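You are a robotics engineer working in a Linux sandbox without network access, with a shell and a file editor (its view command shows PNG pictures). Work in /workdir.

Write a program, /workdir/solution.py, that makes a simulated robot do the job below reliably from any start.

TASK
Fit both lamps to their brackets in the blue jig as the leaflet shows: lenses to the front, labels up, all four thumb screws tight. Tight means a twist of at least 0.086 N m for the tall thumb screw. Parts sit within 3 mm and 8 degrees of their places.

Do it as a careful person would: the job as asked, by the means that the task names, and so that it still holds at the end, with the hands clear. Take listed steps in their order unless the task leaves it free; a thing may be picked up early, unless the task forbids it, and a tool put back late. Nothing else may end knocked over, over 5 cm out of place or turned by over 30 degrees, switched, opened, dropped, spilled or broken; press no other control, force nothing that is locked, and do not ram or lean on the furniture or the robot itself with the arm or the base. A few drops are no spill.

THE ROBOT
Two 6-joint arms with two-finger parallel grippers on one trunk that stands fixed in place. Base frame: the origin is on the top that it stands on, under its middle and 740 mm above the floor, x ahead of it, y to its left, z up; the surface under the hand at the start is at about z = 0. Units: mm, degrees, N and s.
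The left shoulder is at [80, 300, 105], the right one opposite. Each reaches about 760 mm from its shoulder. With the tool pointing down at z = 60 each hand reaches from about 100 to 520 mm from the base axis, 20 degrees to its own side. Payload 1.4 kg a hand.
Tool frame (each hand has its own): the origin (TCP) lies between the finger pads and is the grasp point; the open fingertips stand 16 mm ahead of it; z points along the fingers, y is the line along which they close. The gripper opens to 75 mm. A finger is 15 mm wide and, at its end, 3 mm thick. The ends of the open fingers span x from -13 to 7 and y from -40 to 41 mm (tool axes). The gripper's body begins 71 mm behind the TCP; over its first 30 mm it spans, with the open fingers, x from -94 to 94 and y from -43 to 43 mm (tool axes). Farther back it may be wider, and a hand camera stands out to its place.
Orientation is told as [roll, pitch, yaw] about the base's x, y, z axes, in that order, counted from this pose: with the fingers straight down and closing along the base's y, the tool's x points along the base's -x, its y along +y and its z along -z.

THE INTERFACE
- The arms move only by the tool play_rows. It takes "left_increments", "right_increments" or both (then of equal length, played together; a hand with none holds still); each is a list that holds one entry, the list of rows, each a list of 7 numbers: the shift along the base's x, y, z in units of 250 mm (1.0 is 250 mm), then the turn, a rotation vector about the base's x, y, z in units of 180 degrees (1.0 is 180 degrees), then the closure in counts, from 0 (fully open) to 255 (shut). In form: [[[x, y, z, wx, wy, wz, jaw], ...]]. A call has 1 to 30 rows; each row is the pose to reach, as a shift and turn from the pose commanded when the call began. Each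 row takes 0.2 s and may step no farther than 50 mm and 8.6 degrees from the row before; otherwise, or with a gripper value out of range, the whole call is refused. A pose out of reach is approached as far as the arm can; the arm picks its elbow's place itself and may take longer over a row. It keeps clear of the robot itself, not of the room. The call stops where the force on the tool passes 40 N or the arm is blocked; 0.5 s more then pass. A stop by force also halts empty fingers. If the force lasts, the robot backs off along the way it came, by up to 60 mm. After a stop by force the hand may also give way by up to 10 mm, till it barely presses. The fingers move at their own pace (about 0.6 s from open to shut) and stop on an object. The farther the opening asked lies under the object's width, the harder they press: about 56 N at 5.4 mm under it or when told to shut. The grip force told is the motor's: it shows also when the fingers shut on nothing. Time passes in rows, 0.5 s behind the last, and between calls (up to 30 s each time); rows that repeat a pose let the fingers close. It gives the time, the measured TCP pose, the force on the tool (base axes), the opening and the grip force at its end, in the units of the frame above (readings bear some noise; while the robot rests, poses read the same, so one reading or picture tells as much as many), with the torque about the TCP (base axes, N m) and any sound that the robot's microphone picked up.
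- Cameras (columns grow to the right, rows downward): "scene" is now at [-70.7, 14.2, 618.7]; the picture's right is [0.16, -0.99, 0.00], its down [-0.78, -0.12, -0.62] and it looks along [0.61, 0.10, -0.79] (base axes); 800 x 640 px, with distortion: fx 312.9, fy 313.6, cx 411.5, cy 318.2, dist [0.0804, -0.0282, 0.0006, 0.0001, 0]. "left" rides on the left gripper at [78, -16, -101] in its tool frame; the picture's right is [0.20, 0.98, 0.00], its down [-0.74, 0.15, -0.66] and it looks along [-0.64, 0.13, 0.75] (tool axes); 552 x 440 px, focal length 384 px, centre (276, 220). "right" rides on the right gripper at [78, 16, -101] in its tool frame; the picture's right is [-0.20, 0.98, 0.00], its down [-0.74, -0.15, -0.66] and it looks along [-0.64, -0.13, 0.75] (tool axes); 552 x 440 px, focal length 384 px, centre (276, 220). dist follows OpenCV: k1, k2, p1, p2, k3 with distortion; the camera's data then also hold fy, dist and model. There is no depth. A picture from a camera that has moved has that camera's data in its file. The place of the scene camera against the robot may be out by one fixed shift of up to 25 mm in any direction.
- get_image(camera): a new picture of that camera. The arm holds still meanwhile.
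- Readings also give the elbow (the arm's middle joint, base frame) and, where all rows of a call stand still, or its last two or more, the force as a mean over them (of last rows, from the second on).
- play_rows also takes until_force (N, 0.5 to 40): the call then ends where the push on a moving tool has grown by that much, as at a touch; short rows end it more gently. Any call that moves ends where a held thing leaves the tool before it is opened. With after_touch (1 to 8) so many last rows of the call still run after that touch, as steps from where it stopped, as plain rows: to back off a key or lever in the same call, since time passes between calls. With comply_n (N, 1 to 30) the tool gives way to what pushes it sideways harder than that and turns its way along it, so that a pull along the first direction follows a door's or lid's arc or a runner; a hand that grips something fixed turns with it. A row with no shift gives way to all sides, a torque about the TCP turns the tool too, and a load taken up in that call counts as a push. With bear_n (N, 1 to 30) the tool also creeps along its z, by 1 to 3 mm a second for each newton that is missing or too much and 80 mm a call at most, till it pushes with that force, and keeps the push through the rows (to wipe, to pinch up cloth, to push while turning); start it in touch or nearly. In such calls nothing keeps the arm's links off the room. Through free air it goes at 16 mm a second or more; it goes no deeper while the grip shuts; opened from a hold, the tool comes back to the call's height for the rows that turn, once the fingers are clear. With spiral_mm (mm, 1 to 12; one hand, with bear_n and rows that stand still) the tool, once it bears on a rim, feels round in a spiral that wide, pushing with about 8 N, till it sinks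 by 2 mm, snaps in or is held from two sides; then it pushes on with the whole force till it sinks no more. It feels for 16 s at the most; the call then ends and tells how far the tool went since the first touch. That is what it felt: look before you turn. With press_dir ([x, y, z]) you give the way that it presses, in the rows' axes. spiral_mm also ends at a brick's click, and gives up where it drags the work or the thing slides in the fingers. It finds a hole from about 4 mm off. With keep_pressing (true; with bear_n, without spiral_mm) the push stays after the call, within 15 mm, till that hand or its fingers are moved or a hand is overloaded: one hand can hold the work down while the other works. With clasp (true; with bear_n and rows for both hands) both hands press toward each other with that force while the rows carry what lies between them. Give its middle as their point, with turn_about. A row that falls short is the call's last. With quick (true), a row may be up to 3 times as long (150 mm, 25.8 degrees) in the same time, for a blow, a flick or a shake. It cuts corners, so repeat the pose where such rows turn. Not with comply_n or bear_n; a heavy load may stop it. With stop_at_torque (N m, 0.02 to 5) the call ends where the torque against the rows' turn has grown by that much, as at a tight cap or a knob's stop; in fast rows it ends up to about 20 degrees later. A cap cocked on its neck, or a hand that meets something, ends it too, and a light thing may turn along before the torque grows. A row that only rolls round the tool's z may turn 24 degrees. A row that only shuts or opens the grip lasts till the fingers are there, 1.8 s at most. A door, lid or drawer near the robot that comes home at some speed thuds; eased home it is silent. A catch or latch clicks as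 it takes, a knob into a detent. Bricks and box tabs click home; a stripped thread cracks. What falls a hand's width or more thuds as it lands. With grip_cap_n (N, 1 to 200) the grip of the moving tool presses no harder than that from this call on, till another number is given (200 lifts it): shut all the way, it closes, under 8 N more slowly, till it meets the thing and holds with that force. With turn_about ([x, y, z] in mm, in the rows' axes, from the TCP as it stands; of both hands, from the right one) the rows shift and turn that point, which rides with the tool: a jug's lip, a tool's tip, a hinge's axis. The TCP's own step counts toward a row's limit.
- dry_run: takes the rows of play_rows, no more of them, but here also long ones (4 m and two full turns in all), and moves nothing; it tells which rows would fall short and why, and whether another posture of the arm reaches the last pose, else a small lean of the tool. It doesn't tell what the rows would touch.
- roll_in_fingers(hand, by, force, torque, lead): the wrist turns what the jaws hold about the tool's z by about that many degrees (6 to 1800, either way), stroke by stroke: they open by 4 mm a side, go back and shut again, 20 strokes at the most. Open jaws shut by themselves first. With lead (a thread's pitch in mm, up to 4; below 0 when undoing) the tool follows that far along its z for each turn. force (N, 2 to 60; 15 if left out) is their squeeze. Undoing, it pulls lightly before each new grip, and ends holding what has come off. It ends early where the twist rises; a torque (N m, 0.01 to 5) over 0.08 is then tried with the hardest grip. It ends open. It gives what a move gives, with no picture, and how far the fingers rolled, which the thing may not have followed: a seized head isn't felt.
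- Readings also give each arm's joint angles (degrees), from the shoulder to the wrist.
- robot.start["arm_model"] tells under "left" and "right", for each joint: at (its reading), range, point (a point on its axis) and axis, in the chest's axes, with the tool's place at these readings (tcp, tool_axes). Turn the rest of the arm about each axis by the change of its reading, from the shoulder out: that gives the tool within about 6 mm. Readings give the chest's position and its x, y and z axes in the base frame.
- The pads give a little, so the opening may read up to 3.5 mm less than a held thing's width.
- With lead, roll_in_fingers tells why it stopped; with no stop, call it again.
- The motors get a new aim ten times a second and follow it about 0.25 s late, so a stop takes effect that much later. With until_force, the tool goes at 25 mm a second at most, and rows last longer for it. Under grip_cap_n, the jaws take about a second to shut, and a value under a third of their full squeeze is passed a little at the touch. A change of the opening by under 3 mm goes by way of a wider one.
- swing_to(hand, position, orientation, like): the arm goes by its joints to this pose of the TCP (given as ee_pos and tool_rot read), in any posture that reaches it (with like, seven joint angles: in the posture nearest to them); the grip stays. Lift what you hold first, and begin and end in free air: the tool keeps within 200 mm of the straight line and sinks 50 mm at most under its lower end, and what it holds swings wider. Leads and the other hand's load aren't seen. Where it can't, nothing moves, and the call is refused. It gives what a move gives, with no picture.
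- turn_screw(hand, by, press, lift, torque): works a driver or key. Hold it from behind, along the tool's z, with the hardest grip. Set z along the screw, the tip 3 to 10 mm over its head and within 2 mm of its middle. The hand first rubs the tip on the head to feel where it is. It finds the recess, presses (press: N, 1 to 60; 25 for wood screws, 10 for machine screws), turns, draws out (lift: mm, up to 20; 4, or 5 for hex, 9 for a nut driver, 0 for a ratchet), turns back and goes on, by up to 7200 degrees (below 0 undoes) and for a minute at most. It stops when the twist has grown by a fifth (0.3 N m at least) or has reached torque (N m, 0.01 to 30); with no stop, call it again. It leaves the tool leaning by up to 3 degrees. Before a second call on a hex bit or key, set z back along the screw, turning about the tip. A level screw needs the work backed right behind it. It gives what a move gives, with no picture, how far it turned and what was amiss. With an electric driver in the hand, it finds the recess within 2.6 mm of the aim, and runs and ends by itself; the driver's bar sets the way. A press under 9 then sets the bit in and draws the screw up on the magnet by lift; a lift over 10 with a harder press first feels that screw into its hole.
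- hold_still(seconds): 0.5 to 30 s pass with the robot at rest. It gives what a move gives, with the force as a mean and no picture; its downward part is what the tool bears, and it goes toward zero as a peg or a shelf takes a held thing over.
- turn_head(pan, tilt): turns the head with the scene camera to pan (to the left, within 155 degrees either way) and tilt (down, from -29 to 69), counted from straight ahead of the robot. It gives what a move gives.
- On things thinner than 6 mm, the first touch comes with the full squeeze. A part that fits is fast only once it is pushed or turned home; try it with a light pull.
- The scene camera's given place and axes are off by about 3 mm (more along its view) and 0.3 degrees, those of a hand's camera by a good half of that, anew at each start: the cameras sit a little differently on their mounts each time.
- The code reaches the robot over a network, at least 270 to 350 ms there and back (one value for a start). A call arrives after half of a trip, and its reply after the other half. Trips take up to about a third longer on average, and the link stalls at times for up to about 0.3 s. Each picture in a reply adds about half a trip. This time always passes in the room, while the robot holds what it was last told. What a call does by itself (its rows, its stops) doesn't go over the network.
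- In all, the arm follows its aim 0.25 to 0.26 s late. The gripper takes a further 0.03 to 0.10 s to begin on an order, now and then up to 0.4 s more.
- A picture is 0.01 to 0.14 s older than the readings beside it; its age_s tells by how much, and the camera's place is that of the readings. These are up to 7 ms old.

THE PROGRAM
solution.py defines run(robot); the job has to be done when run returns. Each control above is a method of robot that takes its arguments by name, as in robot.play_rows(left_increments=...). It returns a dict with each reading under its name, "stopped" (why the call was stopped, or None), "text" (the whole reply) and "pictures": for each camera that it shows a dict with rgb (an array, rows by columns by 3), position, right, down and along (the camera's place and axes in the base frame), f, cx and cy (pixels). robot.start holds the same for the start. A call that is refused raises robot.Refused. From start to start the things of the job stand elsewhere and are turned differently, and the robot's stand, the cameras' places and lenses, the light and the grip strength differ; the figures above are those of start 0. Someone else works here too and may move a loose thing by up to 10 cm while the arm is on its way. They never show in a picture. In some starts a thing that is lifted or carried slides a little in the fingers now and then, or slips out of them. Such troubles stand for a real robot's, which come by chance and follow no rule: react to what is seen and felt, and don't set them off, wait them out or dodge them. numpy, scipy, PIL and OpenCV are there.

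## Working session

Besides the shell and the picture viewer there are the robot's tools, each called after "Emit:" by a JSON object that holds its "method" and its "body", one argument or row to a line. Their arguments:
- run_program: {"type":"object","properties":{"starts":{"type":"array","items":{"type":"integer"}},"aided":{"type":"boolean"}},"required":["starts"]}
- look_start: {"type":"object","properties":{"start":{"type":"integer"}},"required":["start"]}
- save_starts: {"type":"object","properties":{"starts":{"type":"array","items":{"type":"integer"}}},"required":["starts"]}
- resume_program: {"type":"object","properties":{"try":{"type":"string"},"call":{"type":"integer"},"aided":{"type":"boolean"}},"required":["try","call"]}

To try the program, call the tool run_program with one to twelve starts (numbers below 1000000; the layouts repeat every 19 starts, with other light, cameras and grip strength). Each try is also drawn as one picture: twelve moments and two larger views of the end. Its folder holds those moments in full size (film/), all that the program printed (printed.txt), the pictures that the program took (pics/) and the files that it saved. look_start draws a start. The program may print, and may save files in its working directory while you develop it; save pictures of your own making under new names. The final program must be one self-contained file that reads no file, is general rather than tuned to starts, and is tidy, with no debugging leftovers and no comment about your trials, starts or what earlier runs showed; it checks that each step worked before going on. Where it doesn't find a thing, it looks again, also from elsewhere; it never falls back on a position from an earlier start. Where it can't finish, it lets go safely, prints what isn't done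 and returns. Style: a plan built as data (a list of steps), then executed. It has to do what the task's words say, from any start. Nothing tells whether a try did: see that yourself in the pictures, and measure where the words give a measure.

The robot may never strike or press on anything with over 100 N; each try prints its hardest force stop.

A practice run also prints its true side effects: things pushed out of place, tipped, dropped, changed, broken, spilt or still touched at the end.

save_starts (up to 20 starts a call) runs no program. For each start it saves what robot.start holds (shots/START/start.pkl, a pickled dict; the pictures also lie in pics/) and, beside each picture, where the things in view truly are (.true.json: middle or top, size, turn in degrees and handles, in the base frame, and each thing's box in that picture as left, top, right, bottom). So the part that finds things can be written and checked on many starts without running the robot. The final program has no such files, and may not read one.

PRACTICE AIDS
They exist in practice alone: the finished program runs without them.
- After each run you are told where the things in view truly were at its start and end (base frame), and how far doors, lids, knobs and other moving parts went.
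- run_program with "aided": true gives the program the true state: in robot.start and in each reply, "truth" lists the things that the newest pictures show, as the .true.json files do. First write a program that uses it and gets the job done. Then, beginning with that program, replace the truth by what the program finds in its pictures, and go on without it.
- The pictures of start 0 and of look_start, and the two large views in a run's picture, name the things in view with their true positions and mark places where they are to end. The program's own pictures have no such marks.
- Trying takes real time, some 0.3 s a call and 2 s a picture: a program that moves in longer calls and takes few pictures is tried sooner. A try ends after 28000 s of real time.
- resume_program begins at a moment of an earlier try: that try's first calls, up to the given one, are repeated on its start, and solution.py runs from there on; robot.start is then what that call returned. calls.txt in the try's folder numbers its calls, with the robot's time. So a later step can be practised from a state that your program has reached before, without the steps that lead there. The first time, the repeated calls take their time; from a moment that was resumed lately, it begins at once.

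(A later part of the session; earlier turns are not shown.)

```bash
cd /workdir; grep -v "  play" runs/027_start2/log.txt | cut -c1-235 | head -78;  grep THREAD runs/027_start2/log.txt | cut -c1-200 | tail -26 | cut -d' ' -f1-14,24-
```

```text
[146 0s] resumed 025_start2/ck/0146.pkl
[146 0s] ===== 6 fit and tighten the rear lamp's left screw
[147 394s] > pick_screw
[149 398s]   sight SCREW share 0.98 n 33 at [ 308.42 -249.56   19.8 ] moved [-0.5   0.19 -0.7   0.01  0.01 -0.  ]
[151 404s]   settle right 1 calls [ 0.06 -0.18  0.66 -0.07 -0.19  0.08] bias [ 0.02 -0.18 -0.14 -0.05 -0.07  0.06]
[152 404s]   sight SCREW share 0.97 n 58 at [ 308.01 -249.42   18.88] moved [-0.41  0.14 -0.92  0.    0.05  0.  ]
[153 409s]   ease right [ 1.67  1.24  5.57  0.97 -0.57 -0.02] 
[153 409s]   FELT 0.6
[155 415s]   settle right 2 calls [ 0.   -0.36  0.25 -0.07 -0.18 -0.12] bias [ 0.1  -0.1  -0.06 -0.1  -0.02  0.17]
[157 421s]   ease right [ 1.36 -0.46  0.21 -0.27 -0.06 -0.18] 
[159 422s]   sight SCREW share 0.97 n 30 at [ 310.63 -248.58   60.9 ] moved [-0.25  0.4  -0.19 -0.    0.   -0.  ]
[160 422s] PICKED [-4.54 -0.42 12.28] 19.6 49.2 [ 309.38 -249.03   60.79] [('screw', [318, -251, 57], -60.0, 1)]
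[160 422s] > stand_screw
[164 443s]   settle right 1 calls [-1.8   0.23 -0.05 -0.15 -0.37  0.25] bias [-0.07 -0.16 -0.07 -0.15 -0.15  0.05]
[165 446s]   ease right [-1.73  0.33 12.33  0.24 -0.9   0.53] 
[165 446s]   FELT 7.4
[166 449s]   ease right [-1.29  0.03  0.26 -0.1  -0.63  0.17] 
[169 453s] STOOD [184.25  20.27  12.5 ] [('screw', [188, 13, 9], -150.0, 0)]
[171 466s] > pick_screw
[174 475s]   sight SCREW share 0.98 n 33 at [183.04  16.53  15.26] moved [-4.89  3.63  2.76  0.    0.   -0.  ]
[176 480s]   settle left 1 calls [ 0.14 -0.42 -1.24  0.35 -0.45 -0.2 ] bias [-0.02 -0.28 -0.03 -0.03  0.05 -0.06]
[177 480s]   sight SCREW share 0.98 n 59 at [182.07  15.86  17.45] moved [-0.97 -0.68  2.18 -0.03 -0.    0.  ]
[178 484s]   ease left [ 0.6  -0.47  2.44 -0.27 -0.26 -0.03] 
[178 484s]   FELT -2.6
[180 490s]   settle left 2 calls [-0.29 -0.4  -0.59  0.11 -0.12 -0.14] bias [-0.14 -0.49 -0.07 -0.02 -0.09 -0.12]
[182 494s]   ease left [ 0.2  -0.08 -2.1   0.13  0.    0.05] 
[184 496s]   sight SCREW share 0.88 n 26 at [183.15  14.99  53.39] moved [ 0.4   0.91  1.11  0.   -0.   -0.  ]
[185 496s] PICKED [-3.94 -0.35 12.63] 19.2 49.2 [182.56  15.71  52.43] [('screw', [187, 13, 47], -150.0, 0)]
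[186 503s] > press_lamp
[189 515s]   settle right 1 calls [ 0.64 -1.3  -0.7  -0.08  0.04 -0.29] bias [ 0.   -0.14 -0.14 -0.08 -0.19  0.  ]
[190 521s]   ease right [-0.29 -0.13  0.69  0.4   0.33 -0.12] [ -0.  -0. -12.]
[190 521s] HELD [ -6.32 -13.09  92.22] [1.0, -0.2, 12.8]
[191 526s]   settle left 1 calls [ 0.01  1.03 -0.78  0.02 -0.03  0.19] bias [-0.1  -0.43 -0.23  0.12 -0.12 -0.16]
[192 526s]   sight NEST share 0.87 n 114 at [430.24 -78.77  61.06] moved [-1.61 -0.46 -1.19 -0.41 -0.03  0.01]
[194 533s]   settle left 2 calls [-0.05  0.4   0.38  0.01  0.01 -0.08] bias [-0.06 -0.32 -0.21  0.09 -0.14 -0.23]
[195 539s]   ease left [ 0.28  1.54  1.83  0.01 -0.25  0.17] 
[196 544s]   ease left [-0.35  1.08  0.04  0.26 -0.15  0.16] 
[197 547s]   ease left [ 1.69 -0.22  2.77 -0.17 -0.33 -0.06] 
[198 547s] THREAD False (0, 0) [ 2.81  1.69 12.76] [('bracket', [435, -80, 90], -90.0, 0), ('lamp', [441, -80, 108], -90.0, 90), ('screw', [437, -24, 110], 178.0, 91)]
[199 554s]   settle left 1 calls [-0.59  1.42 -1.17  0.11 -0.04  0.2 ] bias [-0.03 -0.22 -0.45  0.22 -0.2  -0.24]
[200 554s]   sight NEST share 0.86 n 117 at [431.   -78.21  60.77] moved [-0.85  0.1  -1.48 -0.54 -0.01  0.32]
[202 562s]   settle left 2 calls [ 0.27 -0.18 -0.2  -0.07 -0.23 -0.04] bias [-0.03 -0.21 -0.54  0.28 -0.11 -0.14]
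[203 568s]   ease left [1.61 1.28 2.34 0.37 0.   0.43] 
[204 572s]   ease left [0.4  1.21 1.45 0.32 0.08 0.32] 
[205 576s]   ease left [ 1.51 -0.77  3.1  -0.06 -0.41  0.21] 
[206 576s] THREAD False (1, 0) [ 4.12  1.58 12.2 ] [('bracket', [435, -80, 90], -90.0, 0), ('lamp', [441, -80, 108], -90.0, 90), ('screw', [436, -25, 111], 179.0, 91)]
[207 582s]   settle left 1 calls [ 0.62  0.54 -0.84  0.15  0.19  0.06] bias [ 0.01 -0.3  -0.43  0.14 -0.12 -0.11]
[208 582s]   sight NEST share 0.86 n 122 at [429.29 -79.1   61.05] moved [-2.56 -0.79 -1.2  -0.3  -0.04 -0.12]
[210 590s]   settle left 2 calls [-0.24  0.64 -0.03 -0.1  -0.07  0.02] bias [ 0.05 -0.32 -0.34  0.18 -0.07 -0.1 ]
[211 597s]   ease left [ 0.48  1.2   2.55  0.32 -0.17  0.21] 
[212 602s]   ease left [-0.05  1.22  0.65  0.39  0.39  0.18] 
[213 605s]   ease left [ 0.3  -2.07  3.35 -0.18 -0.39  0.07] 
[214 605s] THREAD False (-1.2, 0) [ 2.19  0.35 10.91] [('bracket', [435, -80, 90], -90.0, 0), ('lamp', [441, -80, 108], -90.0, 90), ('screw', [434, -27, 110], 178.0, 91)]
[216 615s]   settle left 2 calls [-0.49 -0.36 -0.9   0.02  0.21  0.1 ] bias [-0.02 -0.39 -0.16  0.11 -0.1  -0.17]
[217 615s]   sight NEST share 0.86 n 119 at [429.79 -79.06  60.93] moved [-2.06 -0.75 -1.32 -0.47 -0.08  0.01]
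[218 620s]   settle left 1 calls [-0.34  0.24  0.27 -0.02  0.07  0.02] bias [-0.01 -0.35 -0.19  0.1  -0.09 -0.2 ]
[219 626s]   ease left [ 0.35  0.99  1.82  0.29 -0.11  0.09] 
[220 630s]   ease left [0.03 1.12 0.02 0.34 0.1  0.12] 
[221 634s]   ease left [ 0.1  -0.87  3.77 -0.15 -0.53 -0.03] 
[222 634s] THREAD False (0, 1.2) [ 3.8   1.33 12.09] [('bracket', [435, -80, 90], -90.0, 0), ('lamp', [441, -80, 108], -90.0, 90), ('screw', [436, -25, 111], 178.0, 91)]
[223 640s]   settle left 1 calls [ 0.02  0.84 -0.17  0.06 -0.12 -0.03] bias [ 0.02 -0.32 -0.23  0.06 -0.09 -0.1 ]
[224 640s]   sight NEST share 0.83 n 118 at [429.47 -79.28  60.82] moved [-2.38 -0.97 -1.44 -0.36  0.05 -0.07]
[227 652s]   settle left 3 calls [-0.43  0.87 -0.32  0.08  0.12  0.15] bias [ 0.01 -0.19 -0.48  0.12 -0.12 -0.07]
[228 659s]   ease left [ 1.11  0.8   1.03  0.07 -0.38  0.34] 
[229 663s]   ease left [ 1.39  0.81  1.53  0.2  -0.08  0.18] 
[230 666s]   ease left [ 1.61 -1.17  2.96 -0.16 -0.52 -0.  ] 
[231 666s] THREAD False (0, -1.2) [ 3.    0.44 11.82] [('bracket', [435, -80, 90], -89.0, 0), ('lamp', [441, -80, 108], -90.0, 90), ('screw', [434, -26, 110], 178.0, 91)]
[232 673s]   settle left 1 calls [ 0.13 -0.54 -0.09  0.08  0.13  0.04] bias [-0.02 -0.24 -0.4   0.06 -0.16 -0.11]
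[233 673s]   sight NEST share 0.84 n 118 at [429.54 -79.38  60.76] moved [-2.3  -1.07 -1.49 -0.2  -0.15  0.  ]
[236 684s]   settle left 3 calls [ 0.47 -0.9  -0.27  0.   -0.07 -0.03] bias [-0.03 -0.22 -0.49  0.33 -0.17 -0.2 ]
[237 690s]   ease left [0.04 0.98 0.84 0.54 0.16 0.24] 
[238 694s]   ease left [-0.36  0.66  0.43  0.28  0.3  -0.  ] 
[239 698s]   ease left [ 0.88  1.08  2.14 -0.05 -0.29  0.07] 
[240 698s] THREAD False (2.2, 0) [ 4.35  0.91 14.08] [('bracket', [435, -80, 90], -90.0, 0), ('lamp', [441, -80, 108], -90.0, 90), ('screw', [435, -25, 112], 179.0, 91)]
[240 698s] PRINT Could not fit and tighten the rear lamp's left screw: the screw does not take in its thread.
[241 702s]   ease left [ 1.65 -0.59  2.56 -0.05 -0.52 -0.06] 
[243 709s]   ease right [ 0.02 -0.03  0.61 -0.03  0.12 -0.  ] 
[245 712s] > survey
[231 666s] THREAD False (0, -1.2) [ 3.    0.44 11.82] [('bracket', -90.0, 90), ('screw', [434, -26, 110], 178.0, 91)]
[240 698s] THREAD False (2.2, 0) [ 4.35  0.91 14.08] [('bracket', [435, -80, ('screw', [435, -25, 112], 179.0, 91)]
[264 784s] THREAD False (0, 0) [ 1.74 -0.28 11.84] [('bracket', [435, -80, 90], [434, -26, 109], 178.0, 91)]
[273 816s] THREAD False (1, 0) [ 3.5   0.26 11.71] [('bracket', [435, 90), ('screw', [435, -24, 111], 176.0, 91)]
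[283 852s] THREAD False (-1.2, 0) [ 1.99  0.54 12.88] [('bracket', [435, -80, ('screw', [434, -25, 109], 177.0, 91)]
[292 884s] THREAD False (0, 1.2) [ 5.    3.51 11.86] [('bracket', -90.0, 90), ('screw', [437, -27, 112], 179.0, 91)]
[301 918s] THREAD False (0, -1.2) [ 5.55  0.45 11.62] [('bracket', [435, -80, ('screw', [435, -26, 113], 177.0, 91)]
[308 943s] THREAD False (2.2, 0) [ 4.76 -0.06 12.57] [('bracket', [435, -80, 90], [434, -25, 112], 177.0, 91)]
[331 1025s] THREAD False (0, 0) [ 4.33  1.2  11.85] [('bracket', [435, 90), ('screw', [436, -25, 112], 178.0, 91)]
[338 1050s] THREAD False (1, 0) [ 3.91  0.91 12.02] [('bracket', [435, -80, ('screw', [435, -26, 111], 178.0, 91)]
[347 1083s] THREAD False (-1.2, 0) [ 1.52  0.27 11.52] [('bracket', [435, -80, ('screw', [435, -25, 109], 177.0, 91)]
[354 1108s] THREAD False (0, 1.2) [ 2.64  1.93 13.45] [('bracket', [435, -80, ('screw', [436, -25, 110], 178.0, 91)]
[363 1141s] THREAD False (0, -1.2) [ 4.38 -0.74 11.51] [('bracket', [435, -80, 90], [434, -26, 112], 177.0, 91)]
[372 1173s] THREAD False (2.2, 0) [ 4.3   0.92 13.44] [('bracket', [435, 90), ('screw', [435, -24, 112], 177.0, 91)]
[395 1255s] THREAD False (0, 0) [ 2.54  0.65 10.94] [('bracket', [440, -80, ('screw', [435, -27, 110], 178.0, 91)]
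[402 1280s] THREAD False (1, 0) [ 3.45  2.   13.33] [('bracket', -90.0, 90), ('screw', [435, -25, 111], 178.0, 91)]
[411 1312s] THREAD False (-1.2, 0) [ 2.19  0.95 12.42] [('bracket', [444, -81, ('screw', [435, -25, 109], 178.0, 91)]
[418 1339s] THREAD False (0, 1.2) [ 3.21  1.73 11.68] [('bracket', [445, -81, ('screw', [436, -25, 111], 178.0, 91)]
[427 1371s] THREAD False (0, -1.2) [ 3.31 -0.39 12.76] [('bracket', [444, -81, 93], [433, -25, 111], 177.0, 91)]
[435 1400s] THREAD False (2.2, 0) [ 5.38  0.93 12.04] [('bracket', [444, -81, ('screw', [435, -25, 113], 178.0, 91)]
[458 1483s] THREAD False (0, 0) [ 4.43  1.08 10.78] [('bracket', [442, -80, ('screw', [436, -26, 111], 177.0, 92)]
[467 1517s] THREAD False (1, 0) [ 4.02  0.86 12.57] [('bracket', [435, -80, ('screw', [434, -26, 111], 178.0, 91)]
[476 1550s] THREAD False (-1.2, 0) [ 2.21  0.55 11.54] [('bracket', [435, -80, ('screw', [435, -26, 110], 178.0, 91)]
[485 1583s] THREAD False (0, 1.2) [ 1.77  1.46 10.97] [('bracket', [435, -80, ('screw', [436, -26, 109], 178.0, 91)]
[494 1615s] THREAD False (0, -1.2) [ 5.61  0.74 10.82] [('bracket', [435, -80, ('screw', [435, -26, 113], 178.0, 91)]
[503 1648s] THREAD False (2.2, 0) [ 4.65 -0.18 11.27] [('bracket', [435, -80, 90], [434, -26, 112], 178.0, 91)]
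```

```bash
cd /workdir; ls; ls src dev runs | head -120; wc -l src/*.py
```

```text
dev
pics
runs
shots
solution.py
src
start0
dev:
an2.py
ba1.py
ba10.py
ba2.py
ba3.py
ba4.py
ba5.py
ba6.py
ba7.py
ba8.py
ba9.py
base.py
dv.py
e1.py
e2.py
e3.py
e4.py
f1.py
f2.py
fake.py
full.py
half.py
hook.py
lib.py
mk.sh
mont.py
mot.py
res.py
src_ctx4
t_pick.py
t_reach.py
t_self.py
t_self2.py
vis.py
x1.py
x10.py
x11.py
x12.py
x13.py
x14.py
x15.py
x2.py
x3.py
x4.py
x5.py
x6.py
x7.py
x8.py
x9.py
xc.py
zoom.py

runs:
002_start6
003_start6
004_start0
004_start6
005_start6
006_start6
007_start6
008_start6
009_start6
010_start6
011_start0
011_start11
011_start2
011_start6
012_start0
013_start11
014_start6
015_start6
016_start6
017_start6
018_start6
019_start6
020_start6
021_start6
022_start6
023_start6
024_start6
025_start0
025_start11
025_start2
025_start9
026_start0
027_start2

src:
a_geom.py
b_vision.py
c_parts.py
d_arm.py
e_find.py
f_cell.py
g_survey.py
h_carry.py
i_screws.py
j_plan.py
   84 src/a_geom.py
  237 src/b_vision.py
   59 src/c_parts.py
  237 src/d_arm.py
   93 src/e_find.py
  156 src/f_cell.py
  134 src/g_survey.py
  186 src/h_carry.py
  264 src/i_screws.py
   59 src/j_plan.py
 1509 total
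```

```bash
cd /workdir; cat src/a_geom.py src/c_parts.py src/d_arm.py
```

```text
"""Fit two lamps to their brackets in the blue jig and tighten the four thumb screws.

Units are mm, degrees and N. A pose is a 4 x 4 matrix. The hands' readings are off by degrees, so every grasp
and every placing is aimed by fitting solid models of the parts to the hand cameras' pictures.
"""
from itertools import product

import cv2
import numpy as np
from scipy.optimize import least_squares
from scipy.spatial import ConvexHull
from scipy.spatial.transform import Rotation

# ---------------------------------------------------------------- poses

X, Y, Z = np.eye(3)
inv = np.linalg.inv
norm = np.linalg.norm
DOWN = np.diag([-1.0, 1.0, -1.0, 1.0])
SIDE = {"left": 1, "right": -1}


def unit(v):
    return v / np.maximum(norm(v, axis=-1, keepdims=True), 1e-12)


def shift(*v):
    pose = np.eye(4)
    pose[:3, 3] = np.ravel(v)
    return pose


def turn(axis, degrees=1.0):
    pose = np.eye(4)
    pose[:3, :3] = cv2.Rodrigues(np.radians(np.asarray(axis, float) * degrees))[0]
    return pose


def turn_of(pose):
    """The rotation vector of a pose, in degrees."""
    return Rotation.from_matrix(pose[:3, :3]).as_rotvec(degrees=True)


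def apply(pose, points):
    return np.asarray(points, float) @ pose[:3, :3].T + pose[:3, 3]


def nudged(pose, step):
    """The pose shifted by step[:3] and turned about its own origin by step[3:], in the outer axes."""
    out = turn(step[3:]) @ pose
    out[:3, 3] = pose[:3, 3] + step[:3]
    return out


def gap(pose, origin):
    """The step that nudges origin into pose."""
    return np.r_[pose[:3, 3] - origin[:3, 3], turn_of(pose @ inv(origin))]


def frame(position, x, y, z):
    u, _, vt = np.linalg.svd(np.column_stack([x, y, z]))
    pose = shift(position)
    pose[:3, :3] = u @ vt
    return pose


def tool_pose(position, angles):
    """A pose from a position and the robot's roll, pitch and yaw."""
    return shift(position) @ turn(Z, angles[2]) @ turn(Y, angles[1]) @ turn(X, angles[0]) @ DOWN


def heading(pose):
    return np.degrees(np.arctan2(pose[1, 0], pose[0, 0]))


def distance_to_rod(points, a, b):
    along = np.clip((points - a) @ (b - a) / ((b - a) @ (b - a)), 0, 1)
    return norm(points - a - along[:, None] * (b - a), axis=1).min()


def lean(pose):
    return np.degrees(np.arccos(np.clip(pose[2, 2], -1, 1)))


# ---------------------------------------------------------------- the parts

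NEST_TOP, NEST_PITCH, AXIS_HEIGHT = 62.0, 135.7, 46.0
EAR_FACE, EAR_THICKNESS = 38.0, 1.5
LAMP_WIDTH, LAMP_DEPTH, LAMP_HALF_HEIGHT = 69.5, 45.0, 33.3
HEAD_RADIUS, HEAD_LENGTH, SHANK_LENGTH = 10.1, 9.0, 8.0
HOLDER_TOP = 16.0


def nest_solids():
    """Origin: the middle of the bracket's pocket, with x away from the lens."""
    walls = ([(-27.9, 0), (-27.9, 21.6), (-24.2, 21.6), (-21.2, 14.3), (-21.2, 0)],
             [(-21.2, 0), (-21.2, 12.3), (-19.5, 12.3), (-14.8, 5.2), (-14.8, 0)],
             [(27.3, 0), (27.3, 15.9), (16.3, 14.6), (15.2, 10.2), (15.2, 0)])
    stop = prism([(44.8, 0), (44.8, 8.2), (41.3, 8.2), (38.5, 4.1), (38.5, 0)], 0, -11.9, 11.9)
    post = prism([(27.3, 0), (33.6, 0), (33.6, 29), (27.3, 24.9)], 1, 14, 21.9)
    plate = box(-27.9, 33.6, -44.8, 44.8, -9, 0)
    return [plate] + [prism(wall, 1, -21.9, 21.9) for wall in walls] + both_sides(stop, post)


def bracket_shape():
    """Origin: the middle of its underside, with y along the screws."""
    widths = [(14.5, 0), (14.5, 17.6), (10, 26), (7.6, 34.3), (7.6, AXIS_HEIGHT)]
    ear = [[(a, z), (-a, z), (-b, top), (b, top)] for (a, z), (b, top) in zip(widths, widths[1:])]
    ear = [prism(o, 1, EAR_FACE - EAR_THICKNESS, EAR_FACE) for o in ear + [circle(10.4) + [0, AXIS_HEIGHT]]]
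    return Shape("dark", [box(-14.5, 14.5, -EAR_FACE, EAR_FACE, 0, EAR_THICKNESS)] + both_sides(*ear))


def lamp_shape():
    """Origin: midway between its threads, with x away from the lens and the label toward z."""
    sections = (-20.4, 33.4, 33.3, 11.7), (7, 33.4, 33.3, 11.7), (18.5, 32, 30.5, 11.7), (25.8, 27.7, 26.3, 8.4)
    body = np.vstack([flat(rounded(a, b, radius), 0, x) for x, a, b, radius in sections])
    boss = prism(np.vstack([circle(9, 12), circle(3.4, 6) + [0, 20.9]]), 1, -35, 35)
    lens = flat(rounded(25.7, 27.7, 4.3), 0, -20.4), -X
    label = flat(oblong(4.7, 13.1) - [0.35, 0], 2, LAMP_HALF_HEIGHT), Z
    threads = [(flat(circle(4, 12), 1, side * 35), side * Y) for side in (1, -1)]
    return Shape("dark", [body, boss], [lens, label] + threads)


def finger_solids(opening):
    sections = (16, -5.1, 5.5, 0, 2.7), (4.7, -15.2, 6.1, -0.15, 4.3), (-10.4, -28.6, 5.7, 0.55, 7.1), \
        (-57, -65.2, 7.4, 2.6, 24.5)
    rings = [box(a, b, inner + opening / 2, outer + opening / 2, z, z)[::2] for z, a, b, inner, outer in sections]
    return both_sides(*[np.vstack(pair) for pair in zip(rings, rings[1:])])


def palm_solids(opening):
    return both_sides(box(-70, 12, opening / 2, opening / 2 + 30, -75, -56)) + [box(-90, 14, -50, 50, -90, -62)]


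NEST = Shape("blue", nest_solids())
JIG = Shape("blue", nest_solids() + [solid + NEST_PITCH * X for solid in nest_solids()])
BRACKET, LAMP = bracket_shape(), lamp_shape()
# A screw's origin is the middle of its head; its shank points along -z.
SCREW = Shape("dark", [prism(circle(HEAD_RADIUS), 2, -HEAD_LENGTH / 2, HEAD_LENGTH / 2)])
WEIGHTS = {BRACKET: 0.5, LAMP: 1.3, SCREW: 0.1}
WIDTHS = {BRACKET: EAR_THICKNESS, LAMP: LAMP_WIDTH, SCREW: 20.0}  # the opening with which each is held


# ---------------------------------------------------------------- the arms

JOINTS = [0, 1, 3, 4, 5, 6]
FRICTION = np.array([0.37, 1.25, 1.0, 1.0, 1.0, 0.7])  # degrees by which a moving joint trails its command
SHAKES = np.array([(1,) + signs for signs in product((1, -1), repeat=5)]) * [0.55, 1.25, 1.1, 1.0, 0.9, 0.7]
SAG = np.array([0.0, 0.25, 0.15, 0.03, 0.07, 0.0])
COMPLIANCE = np.array([0.72, 0.72, 0.72, 5.7, 5.7, 5.7]) / 1000  # degrees by which a joint gives way per N mm
CAMERA = np.array([77.7, -15.9, -100.9])  # the left camera's place in its tool frame; the right one mirrors it
PER_DEGREE = np.array([1, 1, 1, 2.5, 2.5, 2.5])  # weighs a degree against a millimetre
LEANING = np.array([1, 1, 1, 0.4, 0.4, 0.4])  # the same where the place matters more than the turn


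class Trouble(Exception):
    """A step went wrong in a way that a fresh attempt may mend."""


class OutOfReach(Trouble):
    """No posture of the arm serves."""


class Chain:
    """The kinematics of one arm."""

    def __init__(self, start, hand):
        model, chest = start["arm_model"][hand], np.array(start["chest position"])
        self.at = np.array(model["at"])[JOINTS]
        self.low, self.high = np.array(model["range"])[JOINTS].T
        self.points, self.axes = np.array(model["point"])[JOINTS] + chest, unit(np.array(model["axis"])[JOINTS])
        self.tool = frame(model["tcp"] + chest, *model["tool_axes"])

    def unfold(self, joints):
        """The tool's pose, and each joint's point and axis."""
        pose, points, axes = np.eye(4), [], []
        for point, axis, angle in zip(self.points, self.axes, joints - self.at):
            points.append(apply(pose, point))
            axes.append(pose[:3, :3] @ axis)
            link = turn(axis, angle)
            link[:3, 3] = point - link[:3, :3] @ point
            pose = pose @ link
        return pose @ self.tool, np.array(points), np.array(axes)

    def pose(self, joints):
        return self.unfold(joints)[0]

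    def solve(self, goal, joints, margin=0.0, weights=PER_DEGREE):
        """The joints that come nearest to a pose, and by how much they miss it."""
        low, high = self.low + margin, self.high - margin
        joints = np.clip(joints, low, high)
        for _ in range(50):
            pose, points, axes = self.unfold(joints)
            miss = gap(goal, pose) * weights
            slopes = np.column_stack([np.radians(np.cross(axes, pose[:3, 3] - points)), axes]) * weights
            step = np.linalg.solve(slopes @ slopes.T + 0.02 * np.eye(6), slopes @ miss)
            slopes[((joints <= low) & (step < 0)) | ((joints >= high) & (step > 0))] = 0
            step = np.linalg.solve(slopes @ slopes.T + 0.02 * np.eye(6), slopes @ miss)
            if np.abs(step).max() < 0.005:
                break
            joints = np.clip(joints + step * min(1, 15 / np.abs(step).max()), low, high)
        return joints, norm(miss)


class Arm:
    """One arm with its hand and camera. Joint angles and poses are true ones: the readings plus found offsets."""

    def __init__(self, robot, hand):
        self.robot, self.hand, self.side = robot, hand, SIDE[hand]
        self.chain = Chain(robot.start, hand)
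        self.offsets, self.bias, self.width, self.load, self.nests = np.zeros(6), -SAG, 75.0, None, {}
        self.heed(robot.start)
        self.aim = self.read_pose
        self.match_camera(View(robot.start["pictures"][hand]))
        self.mount = self.told_mount
        self.hull = np.vstack([dotted(box(-94, 14, -48, 48, -101, -66), 25), dotted(box(14, 60, -15, 15, -115, -85), 25),
                               apply(self.mount, dotted(box(-16, 16, -16, 16, -24, 2), 20))])

    def heed(self, reply):
        self.reply, self.opening = reply, reply[f"{self.hand}_opening"]
        self.read_pose = tool_pose(reply[f"{self.hand}_ee_pos"], reply[f"{self.hand}_tool_rot"])
        self.read_joints = self.chain.solve(self.read_pose, np.array(reply[f"{self.hand}_joint angles"])[JOINTS])[0]

    @property
    def joints(self):
        return self.read_joints + self.offsets

    @property
    def pose(self):
        return self.chain.pose(self.joints)

    def posture(self, goal, exact=True):
        """The joints for a pose. Where it is out of reach: None if exact, else joints that lean the hand."""
        toward = goal[:3, 3] - self.chain.points[0]
        base = np.degrees(np.arctan2(toward[1], toward[0])) * self.chain.axes[0, 2]
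        joints, miss = self.chain.solve(goal, np.array([base, 25, 80, 60, 90, 0]), 5)
        if not exact:
            return self.chain.solve(goal, joints, 5, LEANING)[0]
        return joints if miss < 0.5 and self.elbow_room(joints) > 0 else None

    def elbow_room(self, joints):
        """How far the hand keeps from the places where it would meet the robot itself."""
        tool, pivots, _ = self.chain.unfold(joints)
        points, foot = apply(tool, self.hull), pivots[0] * [1, 1, 0]
        rods = ((foot, foot + 95 * Z, 76), (pivots[1], pivots[2], 46), (-40 * X, -40 * X + 600 * Z, 90),
                (foot * [1, -1, 0], foot * [1, -1, 0] + 200 * Z, 90))
        return min(distance_to_rod(points, a, b) - radius for a, b, radius in rods)

    def sync(self):
        """Make the robot's commanded pose known, by swinging to where the hand already is."""
        place, angles, joints = (list(self.reply[f"{self.hand}_{name}"]) for name in ("ee_pos", "tool_rot", "joint angles"))
        self.heed(self.robot.swing_to(hand=self.hand, position=place, orientation=angles, like=joints))
        self.aim = tool_pose(place, angles)

    def play(self, path, widths=None):
        """Command joint angles and openings, one row each; rows that would step too far are split."""
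        rows, last = [], self.aim
        for joints, width in zip(path, widths or [self.width] * len(path)):
            pose = self.chain.pose(joints - self.offsets)
            step = gap(pose, last)
            parts = int(max(norm(step[:3]) / 48, norm(step[3:]) / 8.2)) + 1
            rows += [(nudged(last, step * (k + 1) / parts), width) for k in range(parts)]
            last = pose
        while rows:
            steps = [gap(pose, self.aim) for pose, _ in rows[:30]]
            count = next((k for k, step in enumerate(steps) if norm(step[3:]) > 160), len(steps))
            increments = [[*(step[:3] / 250), *(step[3:] / 180), 255 * (1 - width / 75)]
                          for step, (_, width) in zip(steps[:count], rows)]
            self.heed(self.robot.play_rows(**{f"{self.hand}_increments": [np.array(increments).tolist()]}))
            (self.aim, self.width), rows = rows[count - 1], rows[count:]
            why = self.reply["stopped"] or ("the robot's body" in self.reply["text"] and "it would meet the robot")
            if why:
                self.sync()
                raise Trouble(f"the {self.hand} hand was stopped: {why}")
            if "out of reach" in self.reply["text"]:
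                self.sync()

    def braced(self, joints, push=0 * Z):
        """The command that holds these joint angles while the hand bears its load and pushes with a force."""
        pose, points, axes = self.chain.unfold(joints)
        force = push + (WEIGHTS[self.load.shape] if self.load else 0) * Z
        return joints + self.bias + COMPLIANCE * (np.cross(axes, apply(pose, 12 * Z) - points) @ force)

    def led(self, path, start=None):
        """Commands for a path, each joint ahead of it by what its friction takes."""
        rates = np.diff([self.joints if start is None else start] + list(path), axis=0)
        leads = FRICTION * np.tanh(rates / (0.1 * np.abs(rates).max(1, keepdims=True) + 0.01))
        return [self.braced(joints) + lead for joints, lead in zip(path, leads)]

    def shake(self, joints):
        """A swing of all joints, each by about its friction, that moves the fingertips least."""
        pose, points, axes = self.chain.unfold(joints)
        return SHAKES[norm(SHAKES @ np.cross(axes, apply(pose, 10 * Z) - points), axis=1).argmin()]

    def shaken(self, joints, push=0 * Z):
        """Commands that shake the joints through their friction, so that they come to rest at these angles."""
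        sizes = np.r_[np.linspace(3.0, 1.4, 8) * (-1) ** np.arange(8), 0.1]
        return list(self.braced(joints, push) + sizes[:, None] * self.shake(joints))

    def line(self, goals, pace):
        """Joint angles along straight lines through poses, at about pace mm a row."""
        joints, path, last = self.joints, [], self.pose
        for goal in goals:
            step = gap(goal, last)
            count = int(norm(step * [1, 1, 1, 5, 5, 5]) / pace) + 1
            for k in range(count):
                joints, _ = self.chain.solve(nudged(last, step * (k + 1) / count), joints, 3, LEANING)
                path.append(joints)
            last = goal

    def move(self, *goals, pace=15.0):
        commands = self.led(self.line(goals, pace))
        self.play(commands + commands[-1:])

    def settle(self, goal, tolerance=1.0, tries=3, pace=8.0):
        """Go to a pose in free air as exactly as the joints allow."""
        path = self.line([goal], pace)
        commands = self.led(path)[:-1] + [self.braced(path[-1])]
        for _ in range(tries):
            self.play(commands + self.shaken(path[-1]))
            miss = norm(gap(goal, self.pose)[:3])
            if miss > 14:
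                raise Trouble(f"the {self.hand} hand did not get to where it was sent")
            self.bias, commands = np.clip(self.bias + 0.4 * (path[-1] - self.joints), -SAG - 0.8, 0.8 - SAG), []
            if miss < tolerance:
                break

    def ease(self, *goals, pace=2.5, push=0 * Z):
        """Go slowly through poses with the joints kept loose by a tremor, so that the hand yields to what it meets.

        At the last pose the hand builds up a push, given as a force.
        """
        path = list(self.line(goals, pace))
        path += path[-1:] * (len(path) % 2)
        shares = [0.0] * len(path) + ([0.25, 0.5, 0.75, 1.0] if push.any() else []) + [1.0] * 5
        path += path[-1:] * (len(shares) - len(path))
        sizes = np.r_[np.full(len(path) - 5, 2.6), 2.6, 2.2, 1.8, 1.4, 0] * (-1) ** np.arange(len(path))
        shake = self.shake(path[-1])
        self.play([self.braced(joints, share * push) + size * shake for joints, share, size in zip(path, shares, sizes)])

    def feel_down(self, goal, tip):
        """Lower the hand till a point of it rests on something near a pose; tells the pose at which it does."""
        self.ease(shift(-5 * Z) @ goal, pace=2.5)
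        return shift((apply(self.pose, tip) - apply(goal, tip))[2] * Z) @ goal

    @property
    def command(self):
        return self.chain.solve(self.aim, self.read_joints)[0] + self.offsets

    def open_to(self, width):
        self.play([self.command], [width])

    def match_camera(self, view):
        """Note how a picture's pose follows from the tool's: by the mount, and by a shift in the base frame."""
        self.told_mount = inv(self.read_pose) @ view.pose
        self.told_mount[:3, 3] = CAMERA * [1, self.side, 1]
        self.told_shift = (view.pose - self.read_pose @ self.told_mount)[:3, 3]

    def look(self):
        view = View(self.robot.get_image(camera=self.hand)["pictures"][self.hand])
        self.read_pose = shift(-self.told_shift) @ view.pose @ inv(self.told_mount)
        self.read_joints = self.chain.solve(self.read_pose, self.read_joints)[0]
        view.pose = self.pose @ self.mount
        view.blocked = view.cover(finger_solids(self.opening) + palm_solids(self.opening), inv(self.mount), 4)
        return view

    def find_mount(self):
        """Find how the camera truly sits on the hand, from the outline of the open fingers."""
        self.heed(self.robot.hold_still(seconds=1.0))
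        view = View(self.robot.get_image(camera=self.hand)["pictures"][self.hand])
        self.match_camera(view)
        view.blocked[345:] = True
        fingers = Shape("dark", finger_solids(self.opening))
        guesses = [shift(step) @ inv(self.told_mount) for step in (0 * X, 3 * X, -3 * X, 3 * Y, -3 * Y)]
        fit = max((Fit(view, fingers, guess, spread(2.5, 0.2), 14) for guess in guesses), key=lambda f: f.support)
        self.mount = inv(fit.pose)
        return fit.share
```

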